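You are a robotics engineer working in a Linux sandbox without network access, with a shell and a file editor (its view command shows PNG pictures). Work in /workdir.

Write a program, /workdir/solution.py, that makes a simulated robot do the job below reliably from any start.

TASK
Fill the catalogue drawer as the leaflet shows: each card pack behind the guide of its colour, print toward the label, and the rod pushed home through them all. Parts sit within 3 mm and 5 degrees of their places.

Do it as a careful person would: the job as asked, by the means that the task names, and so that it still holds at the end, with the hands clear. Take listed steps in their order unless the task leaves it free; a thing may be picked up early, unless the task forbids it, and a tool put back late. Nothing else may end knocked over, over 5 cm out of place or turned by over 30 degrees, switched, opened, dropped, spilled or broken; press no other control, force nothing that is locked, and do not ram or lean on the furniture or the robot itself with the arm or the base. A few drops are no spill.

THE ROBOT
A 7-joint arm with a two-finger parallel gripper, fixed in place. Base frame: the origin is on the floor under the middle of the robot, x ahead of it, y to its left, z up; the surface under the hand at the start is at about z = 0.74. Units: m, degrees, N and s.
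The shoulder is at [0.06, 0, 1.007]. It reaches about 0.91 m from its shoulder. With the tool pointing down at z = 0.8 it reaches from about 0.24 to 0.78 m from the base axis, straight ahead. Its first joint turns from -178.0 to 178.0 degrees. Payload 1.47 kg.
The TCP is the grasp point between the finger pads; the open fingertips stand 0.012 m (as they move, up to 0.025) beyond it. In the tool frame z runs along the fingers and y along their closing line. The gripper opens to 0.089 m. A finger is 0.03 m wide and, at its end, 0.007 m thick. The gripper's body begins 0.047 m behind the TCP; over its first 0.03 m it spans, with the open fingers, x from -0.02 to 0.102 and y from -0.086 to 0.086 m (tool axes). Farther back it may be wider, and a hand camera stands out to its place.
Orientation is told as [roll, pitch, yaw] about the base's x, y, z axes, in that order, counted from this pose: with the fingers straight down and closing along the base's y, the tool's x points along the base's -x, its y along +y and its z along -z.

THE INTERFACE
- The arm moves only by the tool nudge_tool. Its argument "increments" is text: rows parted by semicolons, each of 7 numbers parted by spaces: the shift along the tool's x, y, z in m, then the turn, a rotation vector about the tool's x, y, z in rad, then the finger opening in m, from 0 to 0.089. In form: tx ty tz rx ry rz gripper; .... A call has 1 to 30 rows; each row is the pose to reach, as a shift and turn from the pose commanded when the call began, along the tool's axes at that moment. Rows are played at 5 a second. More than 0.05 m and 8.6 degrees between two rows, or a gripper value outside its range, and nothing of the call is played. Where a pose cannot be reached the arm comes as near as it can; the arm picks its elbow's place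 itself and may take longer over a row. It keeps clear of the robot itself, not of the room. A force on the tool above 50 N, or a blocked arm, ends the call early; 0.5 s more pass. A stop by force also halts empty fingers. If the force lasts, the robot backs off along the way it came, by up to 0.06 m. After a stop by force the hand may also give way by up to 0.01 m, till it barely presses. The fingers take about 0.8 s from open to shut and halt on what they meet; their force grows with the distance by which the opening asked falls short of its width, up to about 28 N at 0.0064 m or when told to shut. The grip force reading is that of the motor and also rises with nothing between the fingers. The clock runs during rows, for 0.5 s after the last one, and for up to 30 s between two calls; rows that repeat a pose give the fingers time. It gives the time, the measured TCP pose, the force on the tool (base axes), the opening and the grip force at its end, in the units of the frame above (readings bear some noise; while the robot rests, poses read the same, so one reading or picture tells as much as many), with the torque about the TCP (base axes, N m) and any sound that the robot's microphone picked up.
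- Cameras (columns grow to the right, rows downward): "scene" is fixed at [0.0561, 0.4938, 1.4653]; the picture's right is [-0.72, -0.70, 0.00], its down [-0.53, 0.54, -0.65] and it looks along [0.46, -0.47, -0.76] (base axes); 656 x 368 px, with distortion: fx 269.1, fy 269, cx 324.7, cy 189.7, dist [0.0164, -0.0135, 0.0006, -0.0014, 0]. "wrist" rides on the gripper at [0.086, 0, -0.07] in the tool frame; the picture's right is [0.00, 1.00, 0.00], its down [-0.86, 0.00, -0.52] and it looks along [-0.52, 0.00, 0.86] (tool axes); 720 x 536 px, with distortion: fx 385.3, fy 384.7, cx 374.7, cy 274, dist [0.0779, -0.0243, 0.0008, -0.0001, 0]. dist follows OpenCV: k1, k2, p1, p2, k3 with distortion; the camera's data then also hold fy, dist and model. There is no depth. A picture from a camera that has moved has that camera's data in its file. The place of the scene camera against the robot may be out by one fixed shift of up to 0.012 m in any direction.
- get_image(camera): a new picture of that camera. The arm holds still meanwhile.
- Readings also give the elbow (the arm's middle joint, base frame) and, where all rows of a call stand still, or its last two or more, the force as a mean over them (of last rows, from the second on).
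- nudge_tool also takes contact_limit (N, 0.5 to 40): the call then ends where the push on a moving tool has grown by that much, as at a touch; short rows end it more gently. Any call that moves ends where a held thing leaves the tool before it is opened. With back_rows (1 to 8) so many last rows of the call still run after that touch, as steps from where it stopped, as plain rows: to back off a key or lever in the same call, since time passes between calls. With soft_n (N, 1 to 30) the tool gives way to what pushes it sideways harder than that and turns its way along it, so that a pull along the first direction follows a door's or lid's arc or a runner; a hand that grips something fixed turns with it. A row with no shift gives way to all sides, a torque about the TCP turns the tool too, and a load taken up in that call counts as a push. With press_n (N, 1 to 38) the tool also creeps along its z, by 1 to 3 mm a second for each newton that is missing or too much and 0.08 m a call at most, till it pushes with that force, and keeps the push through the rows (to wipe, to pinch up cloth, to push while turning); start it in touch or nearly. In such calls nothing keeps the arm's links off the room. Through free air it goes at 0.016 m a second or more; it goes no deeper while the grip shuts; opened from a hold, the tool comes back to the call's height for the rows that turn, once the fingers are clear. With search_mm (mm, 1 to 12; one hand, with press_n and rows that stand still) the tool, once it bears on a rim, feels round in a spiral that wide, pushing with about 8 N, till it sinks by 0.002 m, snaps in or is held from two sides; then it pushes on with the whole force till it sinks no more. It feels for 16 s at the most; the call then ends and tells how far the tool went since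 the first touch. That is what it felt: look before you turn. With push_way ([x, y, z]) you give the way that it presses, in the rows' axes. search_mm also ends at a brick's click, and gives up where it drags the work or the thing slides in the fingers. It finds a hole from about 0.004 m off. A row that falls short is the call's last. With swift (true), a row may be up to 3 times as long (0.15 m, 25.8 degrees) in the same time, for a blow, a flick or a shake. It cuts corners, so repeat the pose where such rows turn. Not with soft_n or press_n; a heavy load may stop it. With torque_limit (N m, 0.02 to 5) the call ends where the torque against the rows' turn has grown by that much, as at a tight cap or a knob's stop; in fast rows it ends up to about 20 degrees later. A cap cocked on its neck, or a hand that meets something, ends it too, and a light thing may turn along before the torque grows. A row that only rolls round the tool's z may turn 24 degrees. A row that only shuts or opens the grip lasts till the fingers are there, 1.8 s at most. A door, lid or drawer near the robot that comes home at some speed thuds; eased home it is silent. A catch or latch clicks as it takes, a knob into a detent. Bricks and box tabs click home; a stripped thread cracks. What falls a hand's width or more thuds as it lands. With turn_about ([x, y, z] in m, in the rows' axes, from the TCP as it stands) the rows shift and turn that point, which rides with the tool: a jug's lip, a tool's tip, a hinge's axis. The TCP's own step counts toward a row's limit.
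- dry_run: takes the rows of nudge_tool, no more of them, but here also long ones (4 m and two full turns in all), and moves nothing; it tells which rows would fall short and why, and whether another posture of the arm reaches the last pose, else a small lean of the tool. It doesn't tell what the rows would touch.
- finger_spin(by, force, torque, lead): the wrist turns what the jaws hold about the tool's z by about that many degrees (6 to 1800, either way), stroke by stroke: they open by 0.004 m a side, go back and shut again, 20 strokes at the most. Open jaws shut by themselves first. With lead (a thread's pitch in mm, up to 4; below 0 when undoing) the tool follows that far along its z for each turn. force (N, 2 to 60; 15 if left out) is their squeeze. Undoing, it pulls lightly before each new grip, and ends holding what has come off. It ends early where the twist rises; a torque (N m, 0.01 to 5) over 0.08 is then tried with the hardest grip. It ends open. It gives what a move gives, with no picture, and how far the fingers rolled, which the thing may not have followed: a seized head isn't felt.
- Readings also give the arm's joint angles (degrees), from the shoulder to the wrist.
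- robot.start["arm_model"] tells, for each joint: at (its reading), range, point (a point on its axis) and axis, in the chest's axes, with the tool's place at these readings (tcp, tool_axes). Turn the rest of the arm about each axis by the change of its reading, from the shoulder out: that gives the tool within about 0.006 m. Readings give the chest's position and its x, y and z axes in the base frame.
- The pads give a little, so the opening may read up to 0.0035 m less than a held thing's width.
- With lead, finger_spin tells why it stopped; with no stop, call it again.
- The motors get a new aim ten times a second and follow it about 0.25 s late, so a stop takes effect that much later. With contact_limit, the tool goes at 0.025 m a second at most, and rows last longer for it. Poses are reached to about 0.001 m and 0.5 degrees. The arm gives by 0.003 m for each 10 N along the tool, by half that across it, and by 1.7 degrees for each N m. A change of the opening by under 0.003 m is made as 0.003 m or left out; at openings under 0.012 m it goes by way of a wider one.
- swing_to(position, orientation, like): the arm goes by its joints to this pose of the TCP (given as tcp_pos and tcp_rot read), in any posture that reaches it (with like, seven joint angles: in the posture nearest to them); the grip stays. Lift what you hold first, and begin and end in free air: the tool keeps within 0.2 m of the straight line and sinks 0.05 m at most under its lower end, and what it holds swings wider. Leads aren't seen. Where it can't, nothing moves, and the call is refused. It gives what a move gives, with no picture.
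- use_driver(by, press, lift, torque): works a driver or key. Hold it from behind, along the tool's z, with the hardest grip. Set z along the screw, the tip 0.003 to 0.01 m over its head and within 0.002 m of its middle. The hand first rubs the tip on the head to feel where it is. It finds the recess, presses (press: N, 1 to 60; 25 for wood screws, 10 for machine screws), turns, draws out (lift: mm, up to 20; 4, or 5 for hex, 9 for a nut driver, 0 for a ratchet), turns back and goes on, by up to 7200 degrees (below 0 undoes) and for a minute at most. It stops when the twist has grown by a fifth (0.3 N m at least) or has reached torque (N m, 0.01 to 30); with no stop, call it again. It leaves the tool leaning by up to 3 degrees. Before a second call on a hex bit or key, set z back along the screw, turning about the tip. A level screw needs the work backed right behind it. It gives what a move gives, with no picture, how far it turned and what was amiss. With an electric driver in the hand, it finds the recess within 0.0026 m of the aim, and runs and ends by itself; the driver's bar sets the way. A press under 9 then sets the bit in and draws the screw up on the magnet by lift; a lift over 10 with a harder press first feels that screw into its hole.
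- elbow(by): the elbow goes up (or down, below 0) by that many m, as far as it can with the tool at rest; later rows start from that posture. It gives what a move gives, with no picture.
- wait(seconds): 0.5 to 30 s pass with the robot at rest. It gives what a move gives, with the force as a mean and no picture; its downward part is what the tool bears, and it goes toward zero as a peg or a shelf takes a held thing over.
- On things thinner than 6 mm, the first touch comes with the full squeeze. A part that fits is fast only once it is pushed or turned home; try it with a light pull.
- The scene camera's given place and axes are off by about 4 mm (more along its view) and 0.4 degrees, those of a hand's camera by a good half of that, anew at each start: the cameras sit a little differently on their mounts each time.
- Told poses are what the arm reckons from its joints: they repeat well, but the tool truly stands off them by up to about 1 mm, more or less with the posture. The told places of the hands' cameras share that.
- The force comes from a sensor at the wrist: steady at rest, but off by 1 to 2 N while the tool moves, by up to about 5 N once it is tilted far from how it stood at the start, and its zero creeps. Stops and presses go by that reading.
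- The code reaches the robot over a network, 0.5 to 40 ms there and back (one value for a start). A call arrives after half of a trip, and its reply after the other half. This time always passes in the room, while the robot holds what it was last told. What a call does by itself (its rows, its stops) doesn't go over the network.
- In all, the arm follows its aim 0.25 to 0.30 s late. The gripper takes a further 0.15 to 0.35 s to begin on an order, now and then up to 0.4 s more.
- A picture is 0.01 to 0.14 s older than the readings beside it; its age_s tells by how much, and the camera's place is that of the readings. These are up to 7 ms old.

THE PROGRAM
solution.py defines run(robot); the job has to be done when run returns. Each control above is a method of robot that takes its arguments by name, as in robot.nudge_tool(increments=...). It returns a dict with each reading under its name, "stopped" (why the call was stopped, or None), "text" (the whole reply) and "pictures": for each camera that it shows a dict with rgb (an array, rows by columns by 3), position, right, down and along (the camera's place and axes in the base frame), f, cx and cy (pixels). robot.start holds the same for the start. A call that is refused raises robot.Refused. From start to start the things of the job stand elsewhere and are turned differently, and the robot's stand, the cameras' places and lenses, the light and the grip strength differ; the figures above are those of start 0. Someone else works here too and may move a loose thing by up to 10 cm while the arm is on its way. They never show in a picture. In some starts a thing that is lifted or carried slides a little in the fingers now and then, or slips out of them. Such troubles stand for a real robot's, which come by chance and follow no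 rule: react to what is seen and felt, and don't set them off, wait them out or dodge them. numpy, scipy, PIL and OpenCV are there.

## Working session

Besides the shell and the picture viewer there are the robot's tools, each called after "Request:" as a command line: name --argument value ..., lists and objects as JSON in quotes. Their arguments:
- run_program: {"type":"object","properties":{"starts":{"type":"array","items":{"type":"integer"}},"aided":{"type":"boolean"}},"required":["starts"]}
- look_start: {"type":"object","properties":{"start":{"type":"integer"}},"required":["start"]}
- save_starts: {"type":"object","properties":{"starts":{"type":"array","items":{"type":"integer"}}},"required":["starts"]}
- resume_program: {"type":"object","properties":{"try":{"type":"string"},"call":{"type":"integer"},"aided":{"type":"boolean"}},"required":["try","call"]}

Start 0 reads:
time_s: 0.0
tcp_pos: [0.4244, -0.2932, 1.0062]
tcp_rot: [0.0, 0.0, 0.1]
force: [0.2, 0.0, 0.1]
ft_torque: [0.0, 0.04, 0.0]
width: 0.0888
gripper_force: 0.1
joint angles: [-37.9, -1.7, -0.9, 112.3, 0.0, 69.4, 141.1]
elbow: [0.0941, -0.028, 1.3012]
chest position: [-0.0001, -0.0002, 1.0069]
chest axes: [[1.0, 0.0004, 0.0], [-0.0004, 1.0, 0.0], [0.0, 0.0, 1.0]]
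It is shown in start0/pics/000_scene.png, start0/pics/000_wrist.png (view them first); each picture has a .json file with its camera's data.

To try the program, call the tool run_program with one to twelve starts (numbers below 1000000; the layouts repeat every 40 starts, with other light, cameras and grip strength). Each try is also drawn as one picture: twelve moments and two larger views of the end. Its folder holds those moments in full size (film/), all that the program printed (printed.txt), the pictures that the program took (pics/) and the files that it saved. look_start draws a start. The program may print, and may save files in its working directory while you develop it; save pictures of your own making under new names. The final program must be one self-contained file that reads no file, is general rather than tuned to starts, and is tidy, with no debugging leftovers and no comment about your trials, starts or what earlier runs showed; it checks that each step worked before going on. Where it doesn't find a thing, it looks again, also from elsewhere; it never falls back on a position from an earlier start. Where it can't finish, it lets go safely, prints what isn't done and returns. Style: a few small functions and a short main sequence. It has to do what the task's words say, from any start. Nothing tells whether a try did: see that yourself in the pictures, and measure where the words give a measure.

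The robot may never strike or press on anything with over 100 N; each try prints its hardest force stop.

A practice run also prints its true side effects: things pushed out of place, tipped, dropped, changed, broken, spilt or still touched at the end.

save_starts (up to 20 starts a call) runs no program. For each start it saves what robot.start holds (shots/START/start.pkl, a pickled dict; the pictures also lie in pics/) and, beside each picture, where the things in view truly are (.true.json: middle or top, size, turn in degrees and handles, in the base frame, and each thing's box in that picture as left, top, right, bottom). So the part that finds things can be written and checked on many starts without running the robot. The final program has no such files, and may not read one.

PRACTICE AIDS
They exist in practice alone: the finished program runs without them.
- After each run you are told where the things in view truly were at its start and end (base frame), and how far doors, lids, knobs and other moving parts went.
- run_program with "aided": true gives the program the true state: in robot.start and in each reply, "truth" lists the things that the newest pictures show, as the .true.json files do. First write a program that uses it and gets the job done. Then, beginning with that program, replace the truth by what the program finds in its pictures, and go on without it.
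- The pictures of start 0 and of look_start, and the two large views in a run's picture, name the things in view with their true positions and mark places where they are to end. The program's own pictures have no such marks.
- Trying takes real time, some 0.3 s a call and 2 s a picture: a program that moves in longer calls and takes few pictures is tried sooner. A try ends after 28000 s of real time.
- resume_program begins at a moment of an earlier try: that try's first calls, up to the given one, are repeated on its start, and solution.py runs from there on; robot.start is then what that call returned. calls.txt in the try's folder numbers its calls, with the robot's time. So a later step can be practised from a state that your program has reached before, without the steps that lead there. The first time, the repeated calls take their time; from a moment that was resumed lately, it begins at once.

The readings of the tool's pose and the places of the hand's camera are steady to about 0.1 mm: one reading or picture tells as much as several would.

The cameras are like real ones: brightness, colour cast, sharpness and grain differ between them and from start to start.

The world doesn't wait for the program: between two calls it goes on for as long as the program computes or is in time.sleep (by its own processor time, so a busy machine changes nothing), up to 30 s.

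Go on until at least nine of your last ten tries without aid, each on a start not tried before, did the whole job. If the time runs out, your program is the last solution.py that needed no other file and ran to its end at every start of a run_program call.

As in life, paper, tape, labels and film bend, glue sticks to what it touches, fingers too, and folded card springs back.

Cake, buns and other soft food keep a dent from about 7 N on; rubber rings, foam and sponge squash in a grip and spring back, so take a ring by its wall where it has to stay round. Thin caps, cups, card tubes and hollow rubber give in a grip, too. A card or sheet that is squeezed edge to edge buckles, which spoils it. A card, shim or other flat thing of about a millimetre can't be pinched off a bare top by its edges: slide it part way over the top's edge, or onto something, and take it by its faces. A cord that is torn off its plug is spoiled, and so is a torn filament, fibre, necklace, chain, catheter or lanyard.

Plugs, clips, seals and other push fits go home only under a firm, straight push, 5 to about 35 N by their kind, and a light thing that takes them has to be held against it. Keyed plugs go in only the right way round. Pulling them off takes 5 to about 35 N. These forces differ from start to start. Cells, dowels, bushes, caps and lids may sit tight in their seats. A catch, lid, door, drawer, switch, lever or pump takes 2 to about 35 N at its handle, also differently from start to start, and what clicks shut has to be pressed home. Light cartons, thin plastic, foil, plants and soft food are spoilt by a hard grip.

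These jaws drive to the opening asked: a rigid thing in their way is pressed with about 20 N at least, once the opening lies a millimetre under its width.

```bash
cd /workdir; ls -laR . | head -50; cat start0/pics/*.json; nproc; python3 -c "import cv2, scipy, numpy; print(cv2.__version__, scipy.__version__, numpy.__version__)"
```

```text
.:
total 16
drwxr-xr-x  4 agent agent 4096 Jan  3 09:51 .
drwxr-xr-x 22 root  root  4096 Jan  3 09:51 ..
drwxr-xr-x  2 agent agent 4096 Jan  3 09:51 pics
drwxr-xr-x  3 agent agent 4096 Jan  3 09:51 start0

./pics:
total 8
drwxr-xr-x 2 agent agent 4096 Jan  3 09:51 .
drwxr-xr-x 4 agent agent 4096 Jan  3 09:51 ..

./start0:
total 12
drwxr-xr-x 3 agent agent 4096 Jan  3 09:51 .
drwxr-xr-x 4 agent agent 4096 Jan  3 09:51 ..
drwxr-xr-x 2 agent agent 4096 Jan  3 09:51 pics

./start0/pics:
total 964
drwxr-xr-x 2 agent agent   4096 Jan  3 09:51 .
drwxr-xr-x 3 agent agent   4096 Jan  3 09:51 ..
-rw-r--r-- 1 agent agent    277 Jan  1  1970 000_scene.json
-rw-r--r-- 1 agent agent 395534 Jan  1  1970 000_scene.png
-rw-r--r-- 1 agent agent    276 Jan  1  1970 000_wrist.json
-rw-r--r-- 1 agent agent 569570 Jan  1  1970 000_wrist.png
{"position": [0.0561, 0.4938, 1.4653], "right": [-0.7151, -0.699, 0.0], "down": [-0.5284, 0.5405, -0.6547], "along": [0.4577, -0.4682, -0.7559], "f": 269.1, "cx": 324.7, "cy": 189.7, "fy": 269.0, "dist": [0.0164, -0.0135, 0.0006, -0.0014, 0], "model": "radial", "age_s": 0.034}{"position": [0.3398, -0.2934, 1.0779], "right": [-0.0013, 1.0, -0.0005], "down": [0.8561, 0.0013, 0.5168], "along": [0.5168, 0.0002, -0.8561], "f": 385.3, "cx": 374.7, "cy": 274.0, "fy": 384.7, "dist": [0.0779, -0.0243, 0.0008, -0.0001, 0], "model": "radial", "age_s": 0.041}2
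4.12.0 1.16.1 2.3.5
```

View /workdir/start0/pics/000_scene.png

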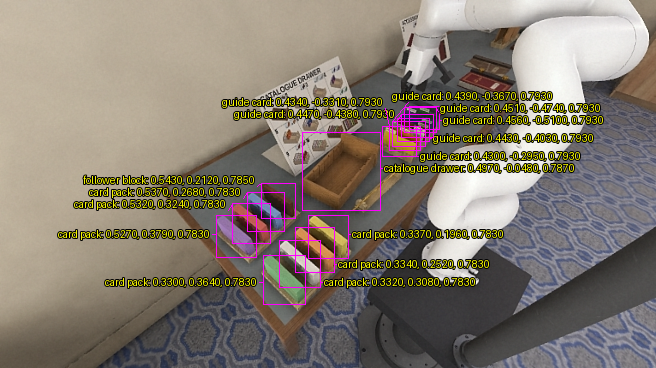

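View /workdir/start0/pics/000_wrist.png

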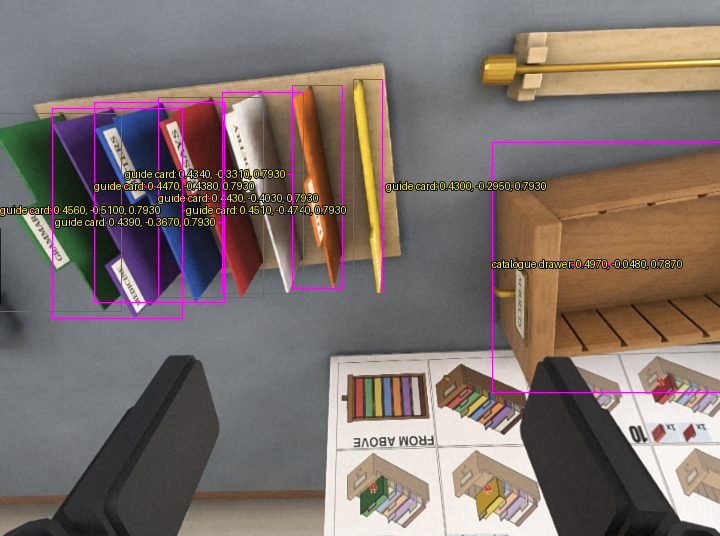

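Request:
save_starts --starts '[0,1,2,3,4,5,6,7,8,9,10,11,12,13,14,15,16,17,18,19]'

```text
shots/0: start.pkl, pics/000_scene.true.json, pics/000_wrist.true.json
shots/1: start.pkl, pics/000_scene.true.json, pics/000_wrist.true.json
shots/2: start.pkl, pics/000_scene.true.json, pics/000_wrist.true.json
shots/3: start.pkl, pics/000_scene.true.json, pics/000_wrist.true.json
shots/4: start.pkl, pics/000_scene.true.json, pics/000_wrist.true.json
shots/5: start.pkl, pics/000_scene.true.json, pics/000_wrist.true.json
shots/6: start.pkl, pics/000_scene.true.json, pics/000_wrist.true.json
shots/7: start.pkl, pics/000_scene.true.json, pics/000_wrist.true.json
shots/8: start.pkl, pics/000_scene.true.json, pics/000_wrist.true.json
shots/9: start.pkl, pics/000_scene.true.json, pics/000_wrist.true.json
shots/10: start.pkl, pics/000_scene.true.json, pics/000_wrist.true.json
shots/11: start.pkl, pics/000_scene.true.json, pics/000_wrist.true.json
shots/12: start.pkl, pics/000_scene.true.json, pics/000_wrist.true.json
shots/13: start.pkl, pics/000_scene.true.json, pics/000_wrist.true.json
shots/14: start.pkl, pics/000_scene.true.json, pics/000_wrist.true.json
shots/15: start.pkl, pics/000_scene.true.json, pics/000_wrist.true.json
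shots/16: start.pkl, pics/000_scene.true.json, pics/000_wrist.true.json
shots/17: start.pkl, pics/000_scene.true.json, pics/000_wrist.true.json
shots/18: start.pkl, pics/000_scene.true.json, pics/000_wrist.true.json
shots/19: start.pkl, pics/000_scene.true.json, pics/000_wrist.true.json
```

Request:
look_start --start 1

```text
time_s: 0.0
tcp_pos: [0.3624, 0.1481, 1.1033]
tcp_rot: [0.0, 0.0, 0.0]
force: [0.0, 0.0, 0.1]
ft_torque: [0.0, -0.01, 0.0]
width: 0.0888
gripper_force: 0.1
joint angles: [69.0, -32.8, -30.3, 119.5, -15.8, 89.6, -137.0]
elbow: [0.042, -0.1218, 1.278]
chest position: [0.0, 0.0002, 1.0071]
chest axes: [[1.0, 0.0004, 0.0], [-0.0004, 1.0, 0.0], [0.0, 0.0, 1.0]]
pictures: runs/002_start1/pics/000_scene.png, runs/002_start1/pics/000_wrist.png
```

```bash
cd /workdir; ls -R shots/0 runs; cat shots/0/pics/000_scene.true.json; echo; cat shots/0/pics/000_wrist.true.json; echo; python3 -c "
import pickle
d=pickle.load(open('shots/0/start.pkl','rb'))
for k,v in d.items():
    if k=='pictures':
        for c,p in v.items(): print(c,{a:(b if a!='rgb' else b.shape) for a,b in p.items()})
    else: print(k,v)
"
```

```text
runs:
002_start1

runs/002_start1:
pics

runs/002_start1/pics:
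000_scene.json
000_scene.png
000_wrist.json
000_wrist.png

shots/0:
pics
start.pkl

shots/0/pics:
000_scene.json
000_scene.png
000_scene.true.json
000_wrist.json
000_wrist.png
000_wrist.true.json
{"time_s": 0.0, "things": [{"name": "catalogue drawer", "centre": [0.497, -0.048, 0.787], "size": [0.289, 0.156, 0.094], "yaw": -79.0, "tilt": 0, "foot_top_z": [0.74, 0.834], "box": [302, 132, 380, 210]}, {"name": "guide card", "centre": [0.443, -0.403, 0.793], "size": [0.002, 0.134, 0.094], "yaw": -83.0, "tilt": 1, "foot_top_z": [0.746, 0.84], "box": [397, 118, 429, 141]}, {"name": "card pack", "centre": [0.532, 0.324, 0.783], "size": [0.024, 0.125, 0.075], "yaw": -85.0, "tilt": 0, "foot_top_z": [0.746, 0.821], "box": [232, 203, 270, 243]}, {"name": "guide card", "centre": [0.456, -0.51, 0.793], "size": [0.002, 0.134, 0.094], "yaw": -83.0, "tilt": 1, "foot_top_z": [0.746, 0.84], "box": [409, 106, 439, 129]}, {"name": "card pack", "centre": [0.33, 0.364, 0.783], "size": [0.024, 0.125, 0.075], "yaw": -88.0, "tilt": 0, "foot_top_z": [0.746, 0.821], "box": [263, 255, 305, 304]}, {"name": "guide card", "centre": [0.43, -0.295, 0.793], "size": [0.002, 0.134, 0.094], "yaw": -83.0, "tilt": 1, "foot_top_z": [0.746, 0.84], "box": [382, 126, 416, 156]}, {"name": "card pack", "centre": [0.337, 0.196, 0.783], "size": [0.024, 0.125, 0.075], "yaw": -88.0, "tilt": 0, "foot_top_z": [0.746, 0.821], "box": [308, 215, 348, 258]}, {"name": "guide card", "centre": [0.447, -0.438, 0.793], "size": [0.002, 0.134, 0.094], "yaw": -83.0, "tilt": 1, "foot_top_z": [0.746, 0.84], "box": [401, 114, 433, 137]}, {"name": "card pack", "centre": [0.537, 0.268, 0.783], "size": [0.024, 0.125, 0.075], "yaw": -85.0, "tilt": 0, "foot_top_z": [0.746, 0.821], "box": [247, 192, 284, 231]}, {"name": "guide card", "centre":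 [0.434, -0.331, 0.793], "size": [0.002, 0.134, 0.094], "yaw": -83.0, "tilt": 1, "foot_top_z": [0.746, 0.84], "box": [389, 126, 420, 150]}, {"name": "card pack", "centre": [0.334, 0.252, 0.783], "size": [0.024, 0.125, 0.075], "yaw": -88.0, "tilt": 0, "foot_top_z": [0.746, 0.821], "box": [295, 227, 334, 272]}, {"name": "guide card", "centre": [0.451, -0.474, 0.793], "size": [0.002, 0.134, 0.094], "yaw": -83.0, "tilt": 1, "foot_top_z": [0.746, 0.84], "box": [404, 107, 436, 132]}, {"name": "card pack", "centre": [0.527, 0.379, 0.783], "size": [0.024, 0.125, 0.075], "yaw": -85.0, "tilt": 0, "foot_top_z": [0.746, 0.821], "box": [216, 215, 256, 257]}, {"name": "guide card", "centre": [0.439, -0.367, 0.793], "size": [0.002, 0.134, 0.094], "yaw": -83.0, "tilt": 1, "foot_top_z": [0.746, 0.84], "box": [392, 121, 425, 146]}, {"name": "card pack", "centre": [0.332, 0.308, 0.783], "size": [0.024, 0.125, 0.075], "yaw": -88.0, "tilt": 0, "foot_top_z": [0.746, 0.821], "box": [279, 240, 320, 287]}, {"name": "follower block", "centre": [0.543, 0.212, 0.785], "size": [0.014, 0.125, 0.078], "yaw": -85.0, "tilt": 0, "foot_top_z": [0.746, 0.824], "box": [261, 183, 295, 218]}]}
{"time_s": 0.0, "things": [{"name": "catalogue drawer", "centre": [0.497, -0.048, 0.787], "size": [0.289, 0.156, 0.094], "yaw": -79.0, "tilt": 0, "foot_top_z": [0.74, 0.834], "box": [492, 142, 750, 392]}, {"name": "guide card", "centre": [0.443, -0.403, 0.793], "size": [0.002, 0.134, 0.094], "yaw": -83.0, "tilt": 1, "foot_top_z": [0.746, 0.84], "box": [158, 97, 263, 297]}, {"name": "card pack", "centre": [0.532, 0.324, 0.783], "size": [0.024, 0.125, 0.075], "yaw": -85.0, "tilt": 0, "foot_top_z": [0.746, 0.821]}, {"name": "guide card", "centre": [0.456, -0.51, 0.793], "size": [0.002, 0.134, 0.094], "yaw": -83.0, "tilt":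 1, "foot_top_z": [0.746, 0.84], "box": [-2, 113, 121, 311]}, {"name": "card pack", "centre": [0.33, 0.364, 0.783], "size": [0.024, 0.125, 0.075], "yaw": -88.0, "tilt": 0, "foot_top_z": [0.746, 0.821]}, {"name": "guide card", "centre": [0.43, -0.295, 0.793], "size": [0.002, 0.134, 0.094], "yaw": -83.0, "tilt": 1, "foot_top_z": [0.746, 0.84], "box": [353, 79, 382, 293]}, {"name": "card pack", "centre": [0.337, 0.196, 0.783], "size": [0.024, 0.125, 0.075], "yaw": -88.0, "tilt": 0, "foot_top_z": [0.746, 0.821]}, {"name": "guide card", "centre": [0.447, -0.438, 0.793], "size": [0.002, 0.134, 0.094], "yaw": -83.0, "tilt": 1, "foot_top_z": [0.746, 0.84], "box": [94, 102, 224, 302]}, {"name": "card pack", "centre": [0.537, 0.268, 0.783], "size": [0.024, 0.125, 0.075], "yaw": -85.0, "tilt": 0, "foot_top_z": [0.746, 0.821]}, {"name": "guide card", "centre": [0.434, -0.331, 0.793], "size": [0.002, 0.134, 0.094], "yaw": -83.0, "tilt": 1, "foot_top_z": [0.746, 0.84], "box": [292, 85, 342, 288]}, {"name": "card pack", "centre": [0.334, 0.252, 0.783], "size": [0.024, 0.125, 0.075], "yaw": -88.0, "tilt": 0, "foot_top_z": [0.746, 0.821]}, {"name": "guide card", "centre": [0.451, -0.474, 0.793], "size": [0.002, 0.134, 0.094], "yaw": -83.0, "tilt": 1, "foot_top_z": [0.746, 0.84], "box": [52, 108, 182, 318]}, {"name": "card pack", "centre": [0.527, 0.379, 0.783], "size": [0.024, 0.125, 0.075], "yaw": -85.0, "tilt": 0, "foot_top_z": [0.746, 0.821]}, {"name": "guide card", "centre": [0.439, -0.367, 0.793], "size": [0.002, 0.134, 0.094], "yaw": -83.0, "tilt": 1, "foot_top_z": [0.746, 0.84], "box": [222, 92, 303, 293]}, {"name": "card pack", "centre": [0.332, 0.308, 0.783], "size": [0.024, 0.125, 0.075], "yaw": -88.0, "tilt": 0, "foot_top_z": [0.746, 0.821]}, {"name": "follower block", "centre":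 [0.543, 0.212, 0.785], "size": [0.014, 0.125, 0.078], "yaw": -85.0, "tilt": 0, "foot_top_z": [0.746, 0.824]}]}
stopped None
text time_s: 0.0
tcp_pos: [0.4244, -0.2932, 1.0062]
tcp_rot: [0.0, 0.0, 0.1]
force: [0.2, 0.0, 0.1]
ft_torque: [0.0, 0.04, 0.0]
width: 0.0888
gripper_force: 0.1
joint angles: [-37.9, -1.7, -0.9, 112.3, 0.0, 69.4, 141.1]
elbow: [0.0941, -0.028, 1.3012]
chest position: [-0.0001, -0.0002, 1.0069]
chest axes: [[1.0, 0.0004, 0.0], [-0.0004, 1.0, 0.0], [0.0, 0.0, 1.0]]
time_s 0.0
tcp_pos [0.4244, -0.2932, 1.0062]
tcp_rot [0.0, 0.0, 0.1]
force [0.2, 0.0, 0.1]
ft_torque [0.0, 0.04, 0.0]
width 0.0888
gripper_force 0.1
joint angles [-37.9, -1.7, -0.9, 112.3, 0.0, 69.4, 141.1]
elbow [0.0941, -0.028, 1.3012]
chest position [-0.0001, -0.0002, 1.0069]
chest axes [[1.0, 0.0004, 0.0], [-0.0004, 1.0, 0.0], [0.0, 0.0, 1.0]]
scene {'position': array([0.0561, 0.4938, 1.4653]), 'right': array([-0.7151, -0.699 ,  0.    ]), 'down': array([-0.5284,  0.5405, -0.6547]), 'along': array([ 0.4577, -0.4682, -0.7559]), 'f': 269.1, 'cx': 324.7, 'cy': 189.7, 'fy': 269.0, 'dist': array([ 0.0164, -0.0135,  0.0006, -0.0014,  0.    ]), 'model': 'radial', 'age_s': 0.034, 'rgb': (368, 656, 3)}
wrist {'position': array([ 0.3398, -0.2934,  1.0779]), 'right': array([-1.3e-03,  1.0e+00, -5.0e-04]), 'down': array([0.8561, 0.0013, 0.5168]), 'along': array([ 5.168e-01,  2.000e-04, -8.561e-01]), 'f': 385.3, 'cx': 374.7, 'cy': 274.0, 'fy': 384.7, 'dist': array([ 0.0779, -0.0243,  0.0008, -0.0001,  0.    ]), 'model': 'radial', 'age_s': 0.041, 'rgb': (536, 720, 3)}
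arm_model {'at': [-37.94, -1.67, -0.88, 112.34, -0.05, 69.35, 141.12], 'range': [[-175.0, 175.0], [-116.0, 118.0], [-175.0, 175.0], [-3.0, 181.0], [-175.0, 175.0], [-95.0, 178.0], [-175.0, 175.0]], 'point': [[0.06, 0.0, 0.0], [0.06, 0.0, 0.0], [0.0532, 0.0053, 0.2929], [0.0941, -0.0276, 0.2944], [0.3651, -0.2457, 0.246], [0.3651, -0.2457, 0.246], [0.4243, -0.2933, 0.149]], 'axis': [[0.0, 0.0, 1.0], [0.6149, 0.7886, 0.0], [-0.023, 0.018, 0.9996], [0.627, 0.779, 0.0005], [0.729, -0.5865, -0.353], [0.6268, 0.7792, -0.0003], [-0.0005, 0.0, -1.0]], 'slides': [False, False, False, False, False, False, False], 'tcp': [0.4242, -0.2933, -0.0008], 'tool_axes': [[-1.0, -0.0012, 0.0005], [-0.0012, 1.0, 0.0], [-0.0005, 0.0, -1.0]]}
```

View /workdir/runs/002_start1/pics/000_scene.png

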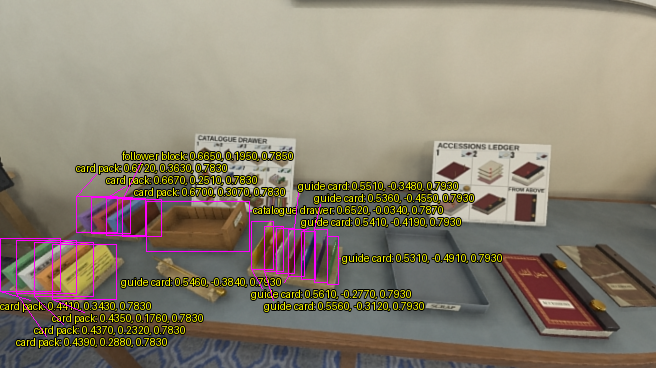

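View /workdir/runs/002_start1/pics/000_wrist.png

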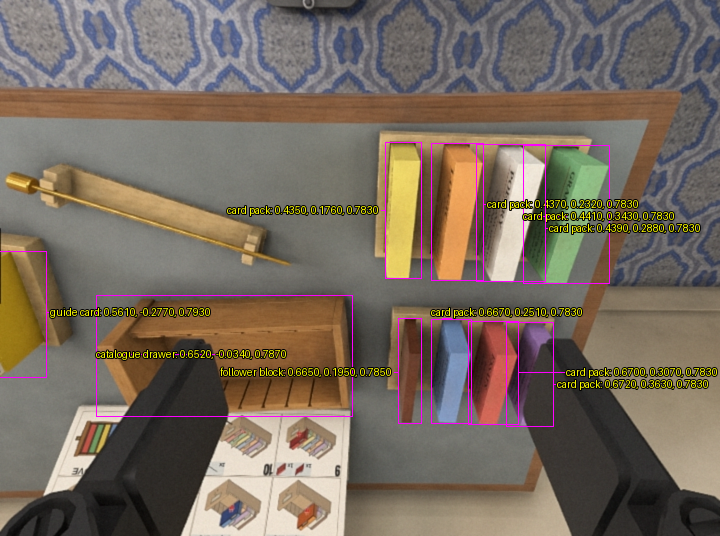

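Request:
save_starts --starts '[20,21,22,23,24,25,26,27,28,29,30,31,32,33,34,35,36,37,38,39]'

```text
shots/20: start.pkl, pics/000_scene.true.json, pics/000_wrist.true.json
shots/21: start.pkl, pics/000_scene.true.json, pics/000_wrist.true.json
shots/22: start.pkl, pics/000_scene.true.json, pics/000_wrist.true.json
shots/23: start.pkl, pics/000_scene.true.json, pics/000_wrist.true.json
shots/24: start.pkl, pics/000_scene.true.json, pics/000_wrist.true.json
shots/25: start.pkl, pics/000_scene.true.json, pics/000_wrist.true.json
shots/26: start.pkl, pics/000_scene.true.json, pics/000_wrist.true.json
shots/27: start.pkl, pics/000_scene.true.json, pics/000_wrist.true.json
shots/28: start.pkl, pics/000_scene.true.json, pics/000_wrist.true.json
shots/29: start.pkl, pics/000_scene.true.json, pics/000_wrist.true.json
shots/30: start.pkl, pics/000_scene.true.json, pics/000_wrist.true.json
shots/31: start.pkl, pics/000_scene.true.json, pics/000_wrist.true.json
shots/32: start.pkl, pics/000_scene.true.json, pics/000_wrist.true.json
shots/33: start.pkl, pics/000_scene.true.json, pics/000_wrist.true.json
shots/34: start.pkl, pics/000_scene.true.json, pics/000_wrist.true.json
shots/35: start.pkl, pics/000_scene.true.json, pics/000_wrist.true.json
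shots/36: start.pkl, pics/000_scene.true.json, pics/000_wrist.true.json
shots/37: start.pkl, pics/000_scene.true.json, pics/000_wrist.true.json
shots/38: start.pkl, pics/000_scene.true.json, pics/000_wrist.true.json
shots/39: start.pkl, pics/000_scene.true.json, pics/000_wrist.true.json
```

```bash
cd /workdir; mkdir -p tmp; cat > tmp/mont.py <<'E'
import pickle,cv2,numpy as np,json
for cam in ['scene','wrist']:
  for b in range(0,20,10):
    ims=[]
    for s in range(b,b+10):
        d=pickle.load(open(f'shots/{s}/start.pkl','rb'))
        im=d['pictures'][cam]['rgb'][:,:,::-1].copy()
        im=cv2.resize(im,(656,368) if cam=='scene' else (540,402))
        cv2.putText(im,str(s),(5,25),0,1,(0,0,255),2)
        ims.append(im)
    ims+= [ims[0]*0]*2
    cv2.imwrite(f'tmp/m_{cam}_{b}.png',np.vstack([np.hstack(ims[i:i+3]) for i in range(0,12,3)]))
E
python3 tmp/mont.py
```

```text
(no output)
```

View /workdir/tmp/m_scene_0.png

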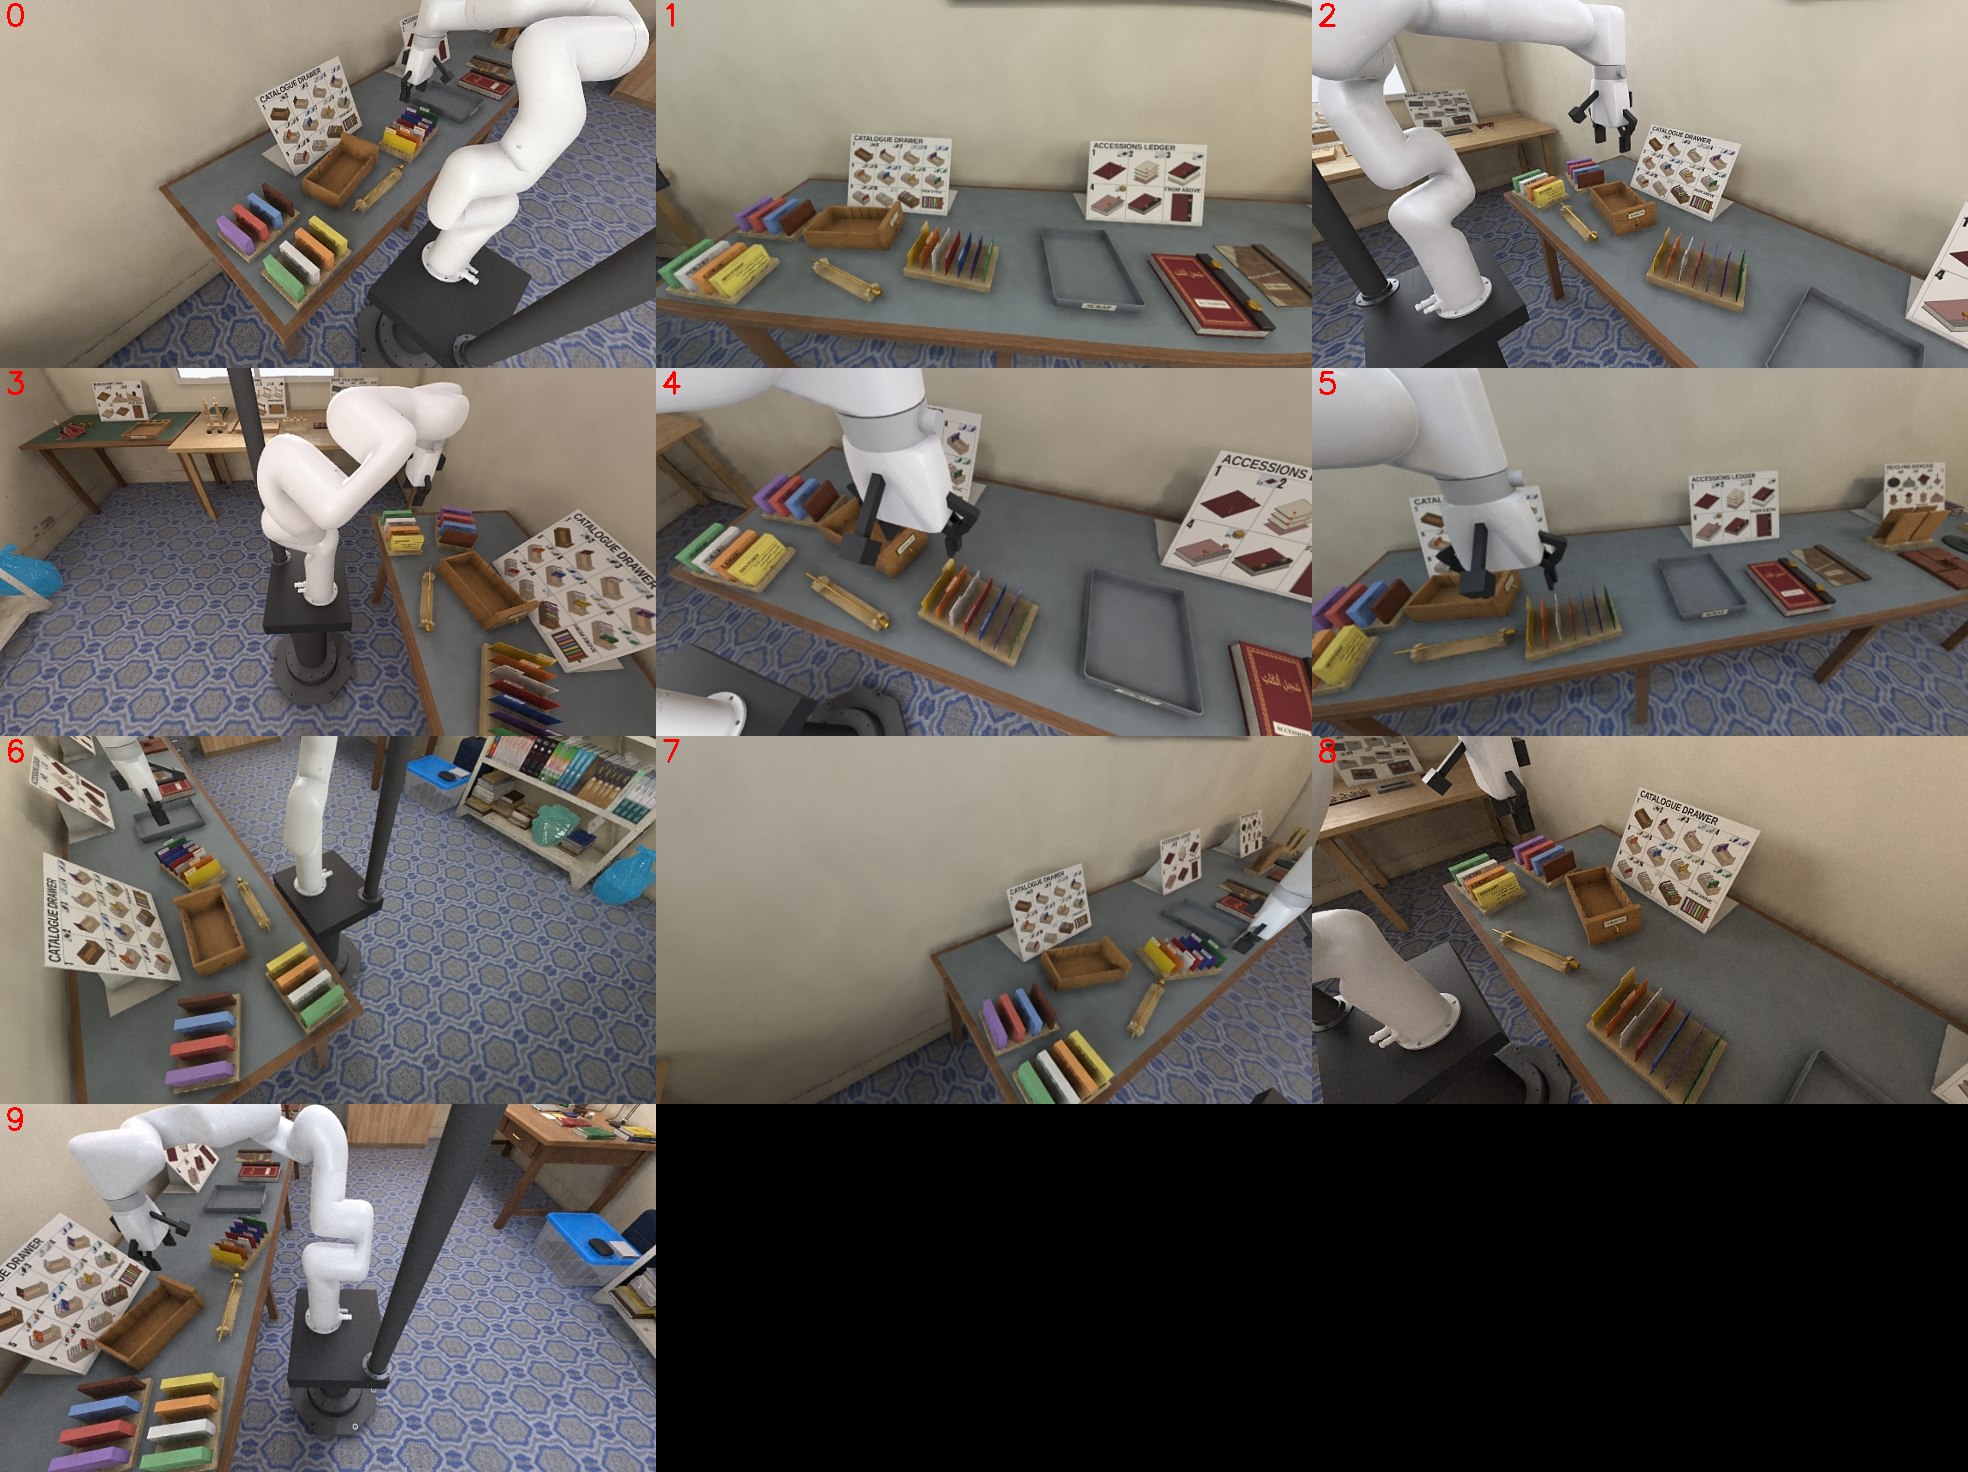

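View /workdir/tmp/m_wrist_0.png

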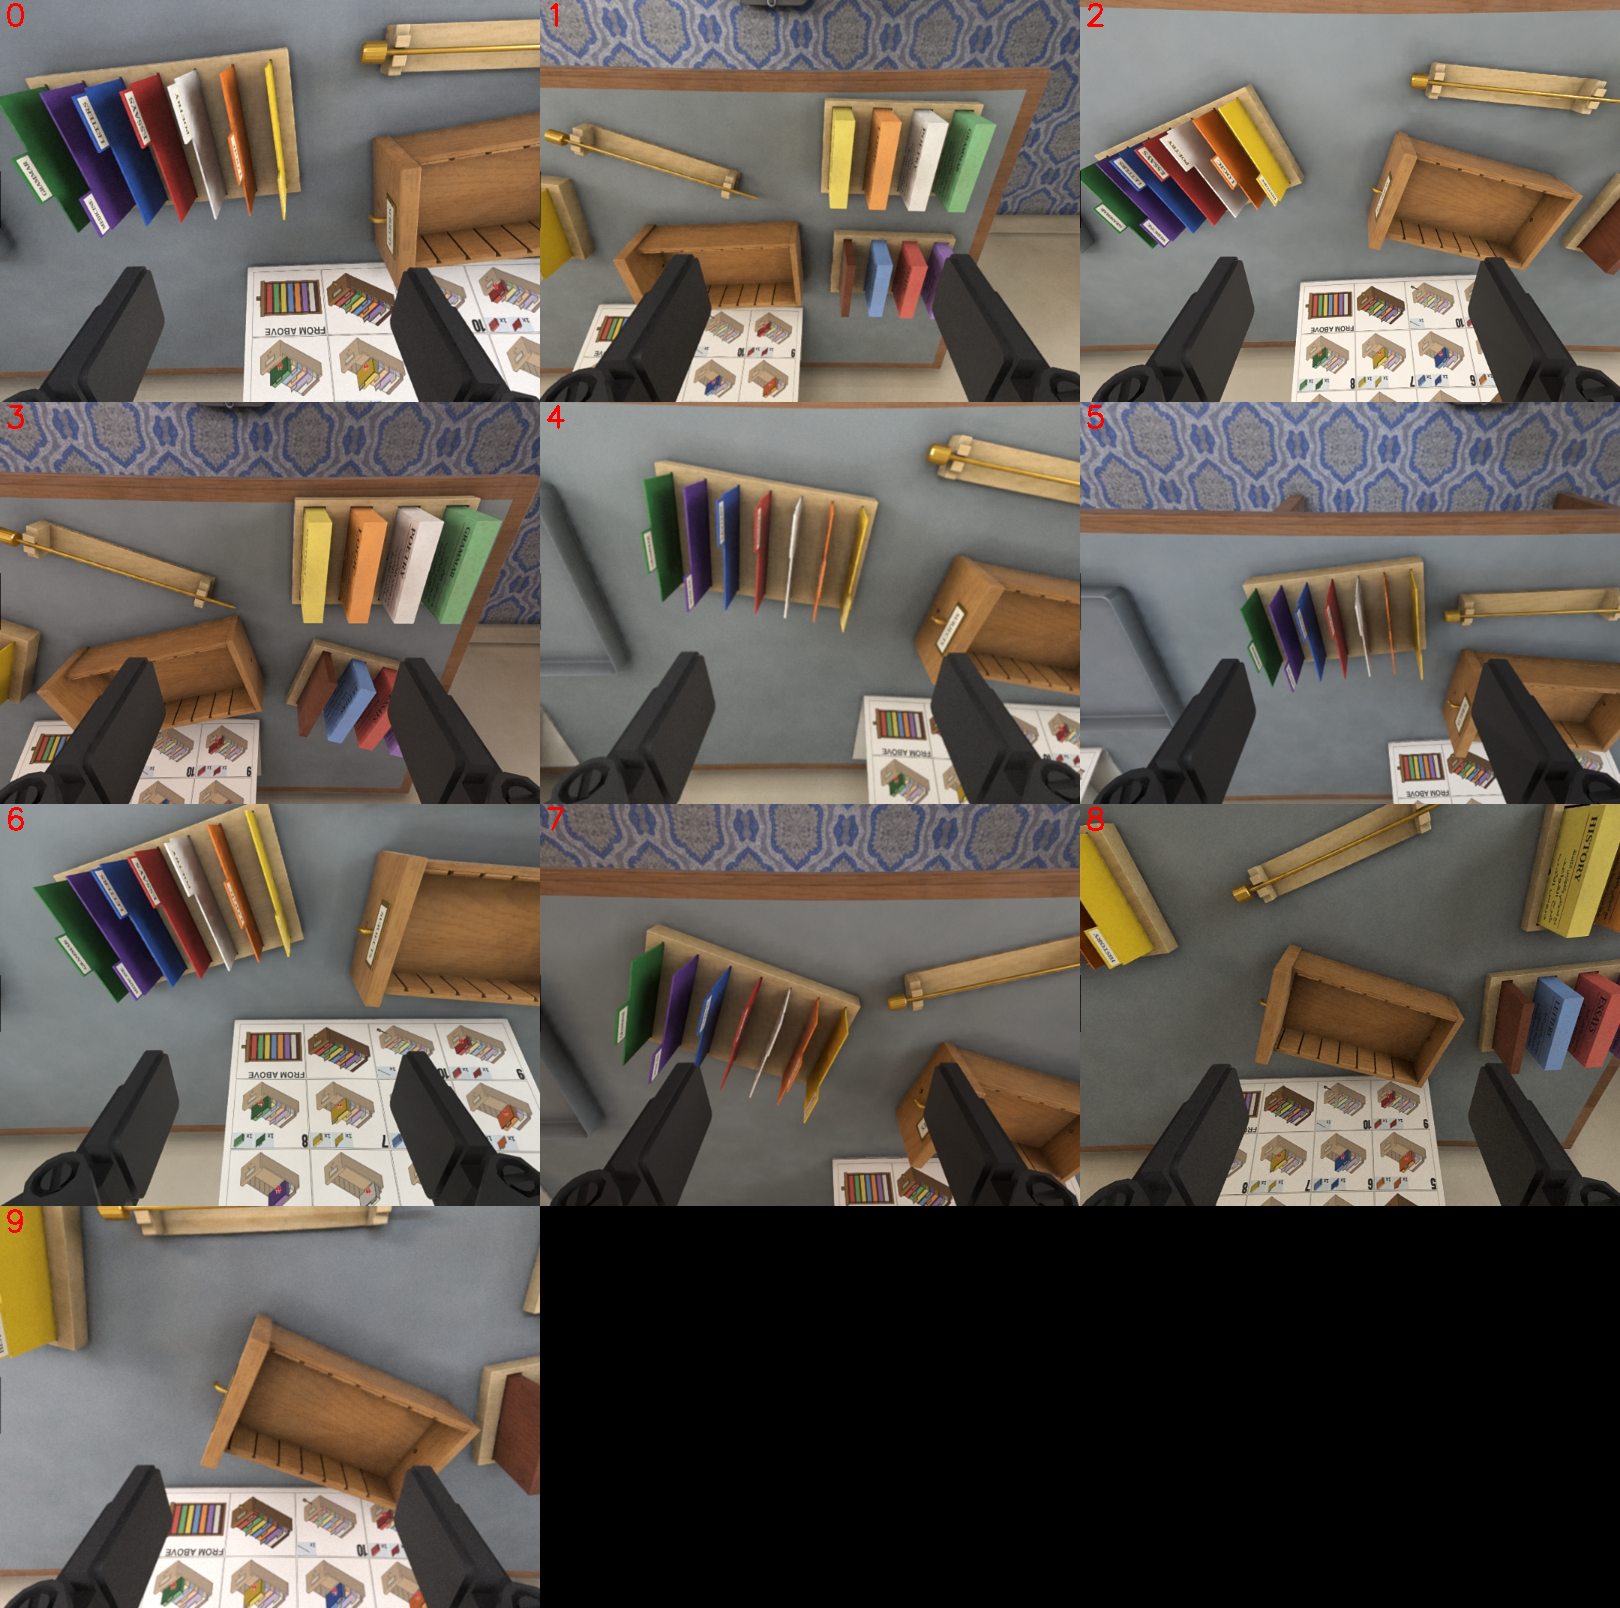

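```bash
cd /workdir; cat > tmp/tab.py <<'E'
import pickle,json,numpy as np
for s in range(40):
    d=pickle.load(open(f'shots/{s}/start.pkl','rb'))
    th=json.load(open(f'shots/{s}/pics/000_scene.true.json'))['things']
    tw=json.load(open(f'shots/{s}/pics/000_wrist.true.json'))['things']
    def f(n):
        return [t for t in th if t['name']==n]
    dr=f('catalogue drawer'); g=f('guide card'); p=f('card pack'); fo=f('follower block')
    gc=np.array([t['centre'] for t in g]); pc=np.array([t['centre'] for t in p])
    print(s,'tcp',d['tcp_pos'],'dr',dr[0]['centre'],dr[0]['yaw'],dr[0]['size'][0],'ng',len(g),gc.mean(0).round(2)[:2],g[0]['yaw'],'np',len(p),pc.min(0)[:2],pc.max(0)[:2],sorted(set(t['yaw'] for t in p)),'fo',fo[0]['centre'][:2] if fo else None, set(t['name'] for t in th+tw)-{'catalogue drawer','guide card','card pack','follower block'})
E
python3 tmp/tab.py
```

```text
0 tcp [0.4244, -0.2932, 1.0062] dr [0.497, -0.048, 0.787] -79.0 0.289 ng 7 [ 0.44 -0.4 ] -83.0 np 7 [0.33  0.196] [0.537 0.379] [-88.0, -85.0] fo [0.543, 0.212] set()
1 tcp [0.3624, 0.1481, 1.1033] dr [0.652, -0.034, 0.787] -88.0 0.289 ng 7 [ 0.55 -0.38] -98.0 np 7 [0.435 0.176] [0.672 0.363] [-92.0] fo [0.665, 0.195] set()
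2 tcp [0.4563, -0.1391, 1.0995] dr [0.605, 0.014, 0.787] -105.0 0.289 ng 7 [ 0.55 -0.38] -67.0 np 7 [0.43 0.28] [0.686 0.447] [-105.0, -83.0] fo [0.642, 0.266] set()
3 tcp [0.3628, 0.1468, 1.0521] dr [0.63, -0.039, 0.787] -75.0 0.289 ng 7 [ 0.56 -0.37] -118.0 np 7 [0.421 0.189] [0.695 0.364] [-108.0, -90.0] fo [0.643, 0.204] set()
4 tcp [0.4092, -0.3431, 1.0497] dr [0.57, -0.052, 0.787] -102.0 0.289 ng 7 [ 0.45 -0.41] -99.0 np 7 [0.375 0.179] [0.625 0.346] [-85.0, -84.0] fo [0.631, 0.179] set()
5 tcp [0.3718, -0.3691, 1.0569] dr [0.687, -0.081, 0.787] -95.0 0.289 ng 7 [ 0.52 -0.4 ] -82.0 np 7 [0.492 0.149] [0.683 0.317] [-90.0, -85.0] fo [0.684, 0.133] set()
6 tcp [0.4266, -0.2032, 1.055] dr [0.45, 0.027, 0.787] -95.0 0.289 ng 7 [ 0.42 -0.32] -72.0 np 7 [0.282 0.28 ] [0.598 0.448] [-112.0, -85.0] fo [0.534, 0.275] set()
7 tcp [0.4312, -0.2541, 1.0023] dr [0.71, 0.016, 0.787] -108.0 0.289 ng 7 [ 0.55 -0.35] -112.0 np 7 [0.472 0.276] [0.677 0.444] [-99.0, -92.0] fo [0.65, 0.278] set()
8 tcp [0.3901, 0.0296, 1.0887] dr [0.557, 0.019, 0.787] -109.0 0.289 ng 7 [ 0.39 -0.37] -81.0 np 7 [0.334 0.273] [0.554 0.441] [-85.0, -84.0] fo [0.56, 0.257] set()
9 tcp [0.4917, -0.0186, 1.0074] dr [0.601, 0.037, 0.787] -114.0 0.289 ng 7 [ 0.41 -0.34] -107.0 np 7 [0.379 0.251] [0.597 0.424] [-81.0, -77.0] fo [0.609, 0.26] set()
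10 tcp [0.3403, 0.3841, 1.0301] dr [0.589, 0.051, 0.787] -77.0 0.289 ng 7 [ 0.42 -0.28] -77.0 np 7 [0.394 0.256] [0.671 0.432] [-98.0, -91.0] fo [0.648, 0.265] set()
11 tcp [0.289, -0.3543, 1.0873] dr [0.566, -0.162, 0.787] -88.0 0.289 ng 7 [ 0.54 -0.52] -71.0 np 7 [0.381 0.088] [0.635 0.255] [-87.0, -78.0] fo [0.646, 0.091] set()
12 tcp [0.4418, 0.1376, 0.9996] dr [0.576, -0.073, 0.787] -92.0 0.289 ng 7 [ 0.45 -0.46] -109.0 np 7 [0.397 0.18 ] [0.624 0.348] [-90.0, -88.0] fo [0.625, 0.126] set()
13 tcp [0.3239, -0.3664, 1.0301] dr [0.576, -0.085, 0.787] -80.0 0.289 ng 7 [ 0.43 -0.42] -106.0 np 7 [0.388 0.163] [0.626 0.331] [-91.0, -60.0] fo [0.654, 0.162] set()
14 tcp [0.404, 0.2969, 1.0991] dr [0.681, -0.13, 0.787] -79.0 0.289 ng 7 [ 0.59 -0.44] -98.0 np 7 [0.48  0.112] [0.73  0.278] [-99.0, -83.0] fo [0.705, 0.106] set()
15 tcp [0.2707, -0.2412, 1.0834] dr [0.551, 0.015, 0.787] -113.0 0.289 ng 7 [ 0.41 -0.38] -63.0 np 7 [0.326 0.235] [0.677 0.433] [-115.0, -89.0] fo [0.607, 0.28] set()
16 tcp [0.3968, 0.1917, 1.0942] dr [0.678, -0.093, 0.787] -65.0 0.289 ng 7 [ 0.55 -0.42] -60.0 np 7 [0.475 0.131] [0.735 0.327] [-108.0, -81.0] fo [0.683, 0.167] set()
17 tcp [0.4102, 0.3163, 1.0715] dr [0.626, -0.089, 0.787] -89.0 0.289 ng 7 [ 0.43 -0.38] -93.0 np 7 [0.446 0.162] [0.7   0.329] [-102.0, -94.0] fo [0.665, 0.156] set()
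18 tcp [0.4486, 0.065, 1.0848] dr [0.624, -0.064, 0.787] 79.0 0.289 ng 7 [ 0.56 -0.44] -81.0 np 7 [0.422 0.155] [0.694 0.323] [-98.0, -91.0] fo [0.67, 0.156] set()
19 tcp [0.4052, 0.167, 1.0472] dr [0.623, -0.048, 0.787] -77.0 0.289 ng 7 [ 0.54 -0.38] -124.0 np 7 [0.423 0.197] [0.689 0.365] [-101.0, -93.0] fo [0.657, 0.197] set()
20 tcp [0.4567, -0.0369, 1.0366] dr [0.574, -0.055, 0.787] -84.0 0.289 ng 7 [ 0.52 -0.38] -72.0 np 7 [0.381 0.196] [0.612 0.378] [-81.0, -69.0] fo [0.632, 0.22] set()
21 tcp [0.4534, -0.0703, 1.0795] dr [0.596, -0.05, 0.787] -78.0 0.289 ng 7 [ 0.56 -0.38] -69.0 np 7 [0.454 0.18 ] [0.671 0.37 ] [-92.0, -89.0] fo [0.673, 0.202] set()
22 tcp [0.3759, -0.1108, 1.0671] dr [0.6, -0.052, 0.787] -110.0 0.289 ng 7 [ 0.4  -0.39] -88.0 np 7 [0.37  0.141] [0.664 0.335] [-93.0, -86.0] fo [0.668, 0.167] set()
23 tcp [0.4545, -0.0873, 0.9986] dr [0.553, -0.014, 0.787] -112.0 0.289 ng 7 [ 0.42 -0.35] -87.0 np 7 [0.331 0.194] [0.629 0.381] [-94.0, -75.0] fo [0.643, 0.219] set()
24 tcp [0.4565, 0.0336, 1.0182] dr [0.587, 0.003, 0.787] -89.0 0.289 ng 7 [ 0.49 -0.41] -114.0 np 7 [0.39  0.167] [0.63  0.381] [-91.0, -89.0] fo [0.626, 0.213] set()
25 tcp [0.4416, -0.2804, 1.061] dr [0.535, -0.122, 0.787] -94.0 0.289 ng 7 [ 0.42 -0.49] -99.0 np 7 [0.329 0.114] [0.582 0.279] [-80.0, -72.0] fo [0.599, 0.12] set()
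26 tcp [0.4023, -0.3515, 1.0413] dr [0.684, -0.123, 0.787] -88.0 0.289 ng 7 [ 0.6  -0.46] -125.0 np 7 [0.472 0.147] [0.659 0.315] [-90.0, -82.0] fo [0.667, 0.129] set()
27 tcp [0.3361, 0.1209, 1.0383] dr [0.532, 0.006, 0.787] -85.0 0.289 ng 7 [ 0.42 -0.32] -85.0 np 7 [0.384 0.252] [0.615 0.42 ] [-98.0, -92.0] fo [0.593, 0.236] set()
28 tcp [0.4288, -0.1284, 1.0644] dr [0.605, -0.008, 0.787] -77.0 0.289 ng 7 [ 0.47 -0.34] -69.0 np 7 [0.376 0.197] [0.583 0.37 ] [-99.0, -87.0] fo [0.557, 0.204] set()
29 tcp [0.3227, 0.3595, 1.0152] dr [0.478, 0.0, 0.787] 91.0 0.289 ng 7 [ 0.46 -0.34] -92.0 np 7 [0.345 0.252] [0.576 0.42 ] [-101.0, -89.0] fo [0.543, 0.226] set()
30 tcp [0.4543, -0.0883, 0.9978] dr [0.594, -0.062, 0.787] -82.0 0.289 ng 7 [ 0.48 -0.42] -70.0 np 7 [0.383 0.197] [0.644 0.374] [-97.0, -94.0] fo [0.624, 0.208] set()
31 tcp [0.3273, 0.3394, 1.0003] dr [0.541, -0.002, 0.787] -98.0 0.289 ng 7 [ 0.38 -0.35] -75.0 np 7 [0.354 0.276] [0.556 0.444] [-91.0, -86.0] fo [0.559, 0.225] set()
32 tcp [0.4531, -0.0942, 1.0224] dr [0.663, -0.029, 0.787] -99.0 0.289 ng 7 [ 0.58 -0.36] -102.0 np 7 [0.495 0.226] [0.714 0.394] [-85.0, -82.0] fo [0.722, 0.18] set()
33 tcp [0.4163, -0.1248, 1.1045] dr [0.654, 0.061, 0.787] -79.0 0.289 ng 7 [ 0.51 -0.29] -84.0 np 7 [0.453 0.283] [0.662 0.454] [-100.0, -89.0] fo [0.634, 0.289] set()
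34 tcp [0.3615, 0.2176, 1.0977] dr [0.516, -0.091, 0.787] -95.0 0.289 ng 7 [ 0.35 -0.44] -91.0 np 7 [0.334 0.156] [0.612 0.335] [-113.0, -97.0] fo [0.547, 0.18] set()
35 tcp [0.3044, 0.3311, 1.0548] dr [0.535, -0.005, 0.787] -92.0 0.289 ng 7 [ 0.52 -0.35] -122.0 np 7 [0.381 0.256] [0.622 0.424] [-98.0, -90.0] fo [0.6, 0.226] set()
36 tcp [0.4381, 0.3051, 1.0018] dr [0.575, 0.076, 0.787] -96.0 0.289 ng 7 [ 0.45 -0.29] -89.0 np 7 [0.376 0.329] [0.571 0.497] [-91.0, -87.0] fo [0.569, 0.322] set()
37 tcp [0.365, 0.1414, 1.103] dr [0.523, 0.305, 0.787] -38.0 0.289 ng 7 [0.7  0.02] -31.0 np 7 [0.096 0.42 ] [0.36  0.714] [-61.0, -46.0] fo [0.388, 0.567] set()
38 tcp [0.3747, -0.2712, 1.0906] dr [0.68, 0.012, 0.787] -83.0 0.289 ng 7 [ 0.53 -0.38] -88.0 np 7 [0.487 0.183] [0.731 0.405] [-93.0, -89.0] fo [0.732, 0.237] set()
39 tcp [0.4271, 0.3008, 1.0164] dr [0.576, -0.043, 0.787] -90.0 0.289 ng 7 [ 0.57 -0.35] -94.0 np 7 [0.44  0.221] [0.65  0.389] [-86.0, -82.0] fo [0.658, 0.213] set()
```

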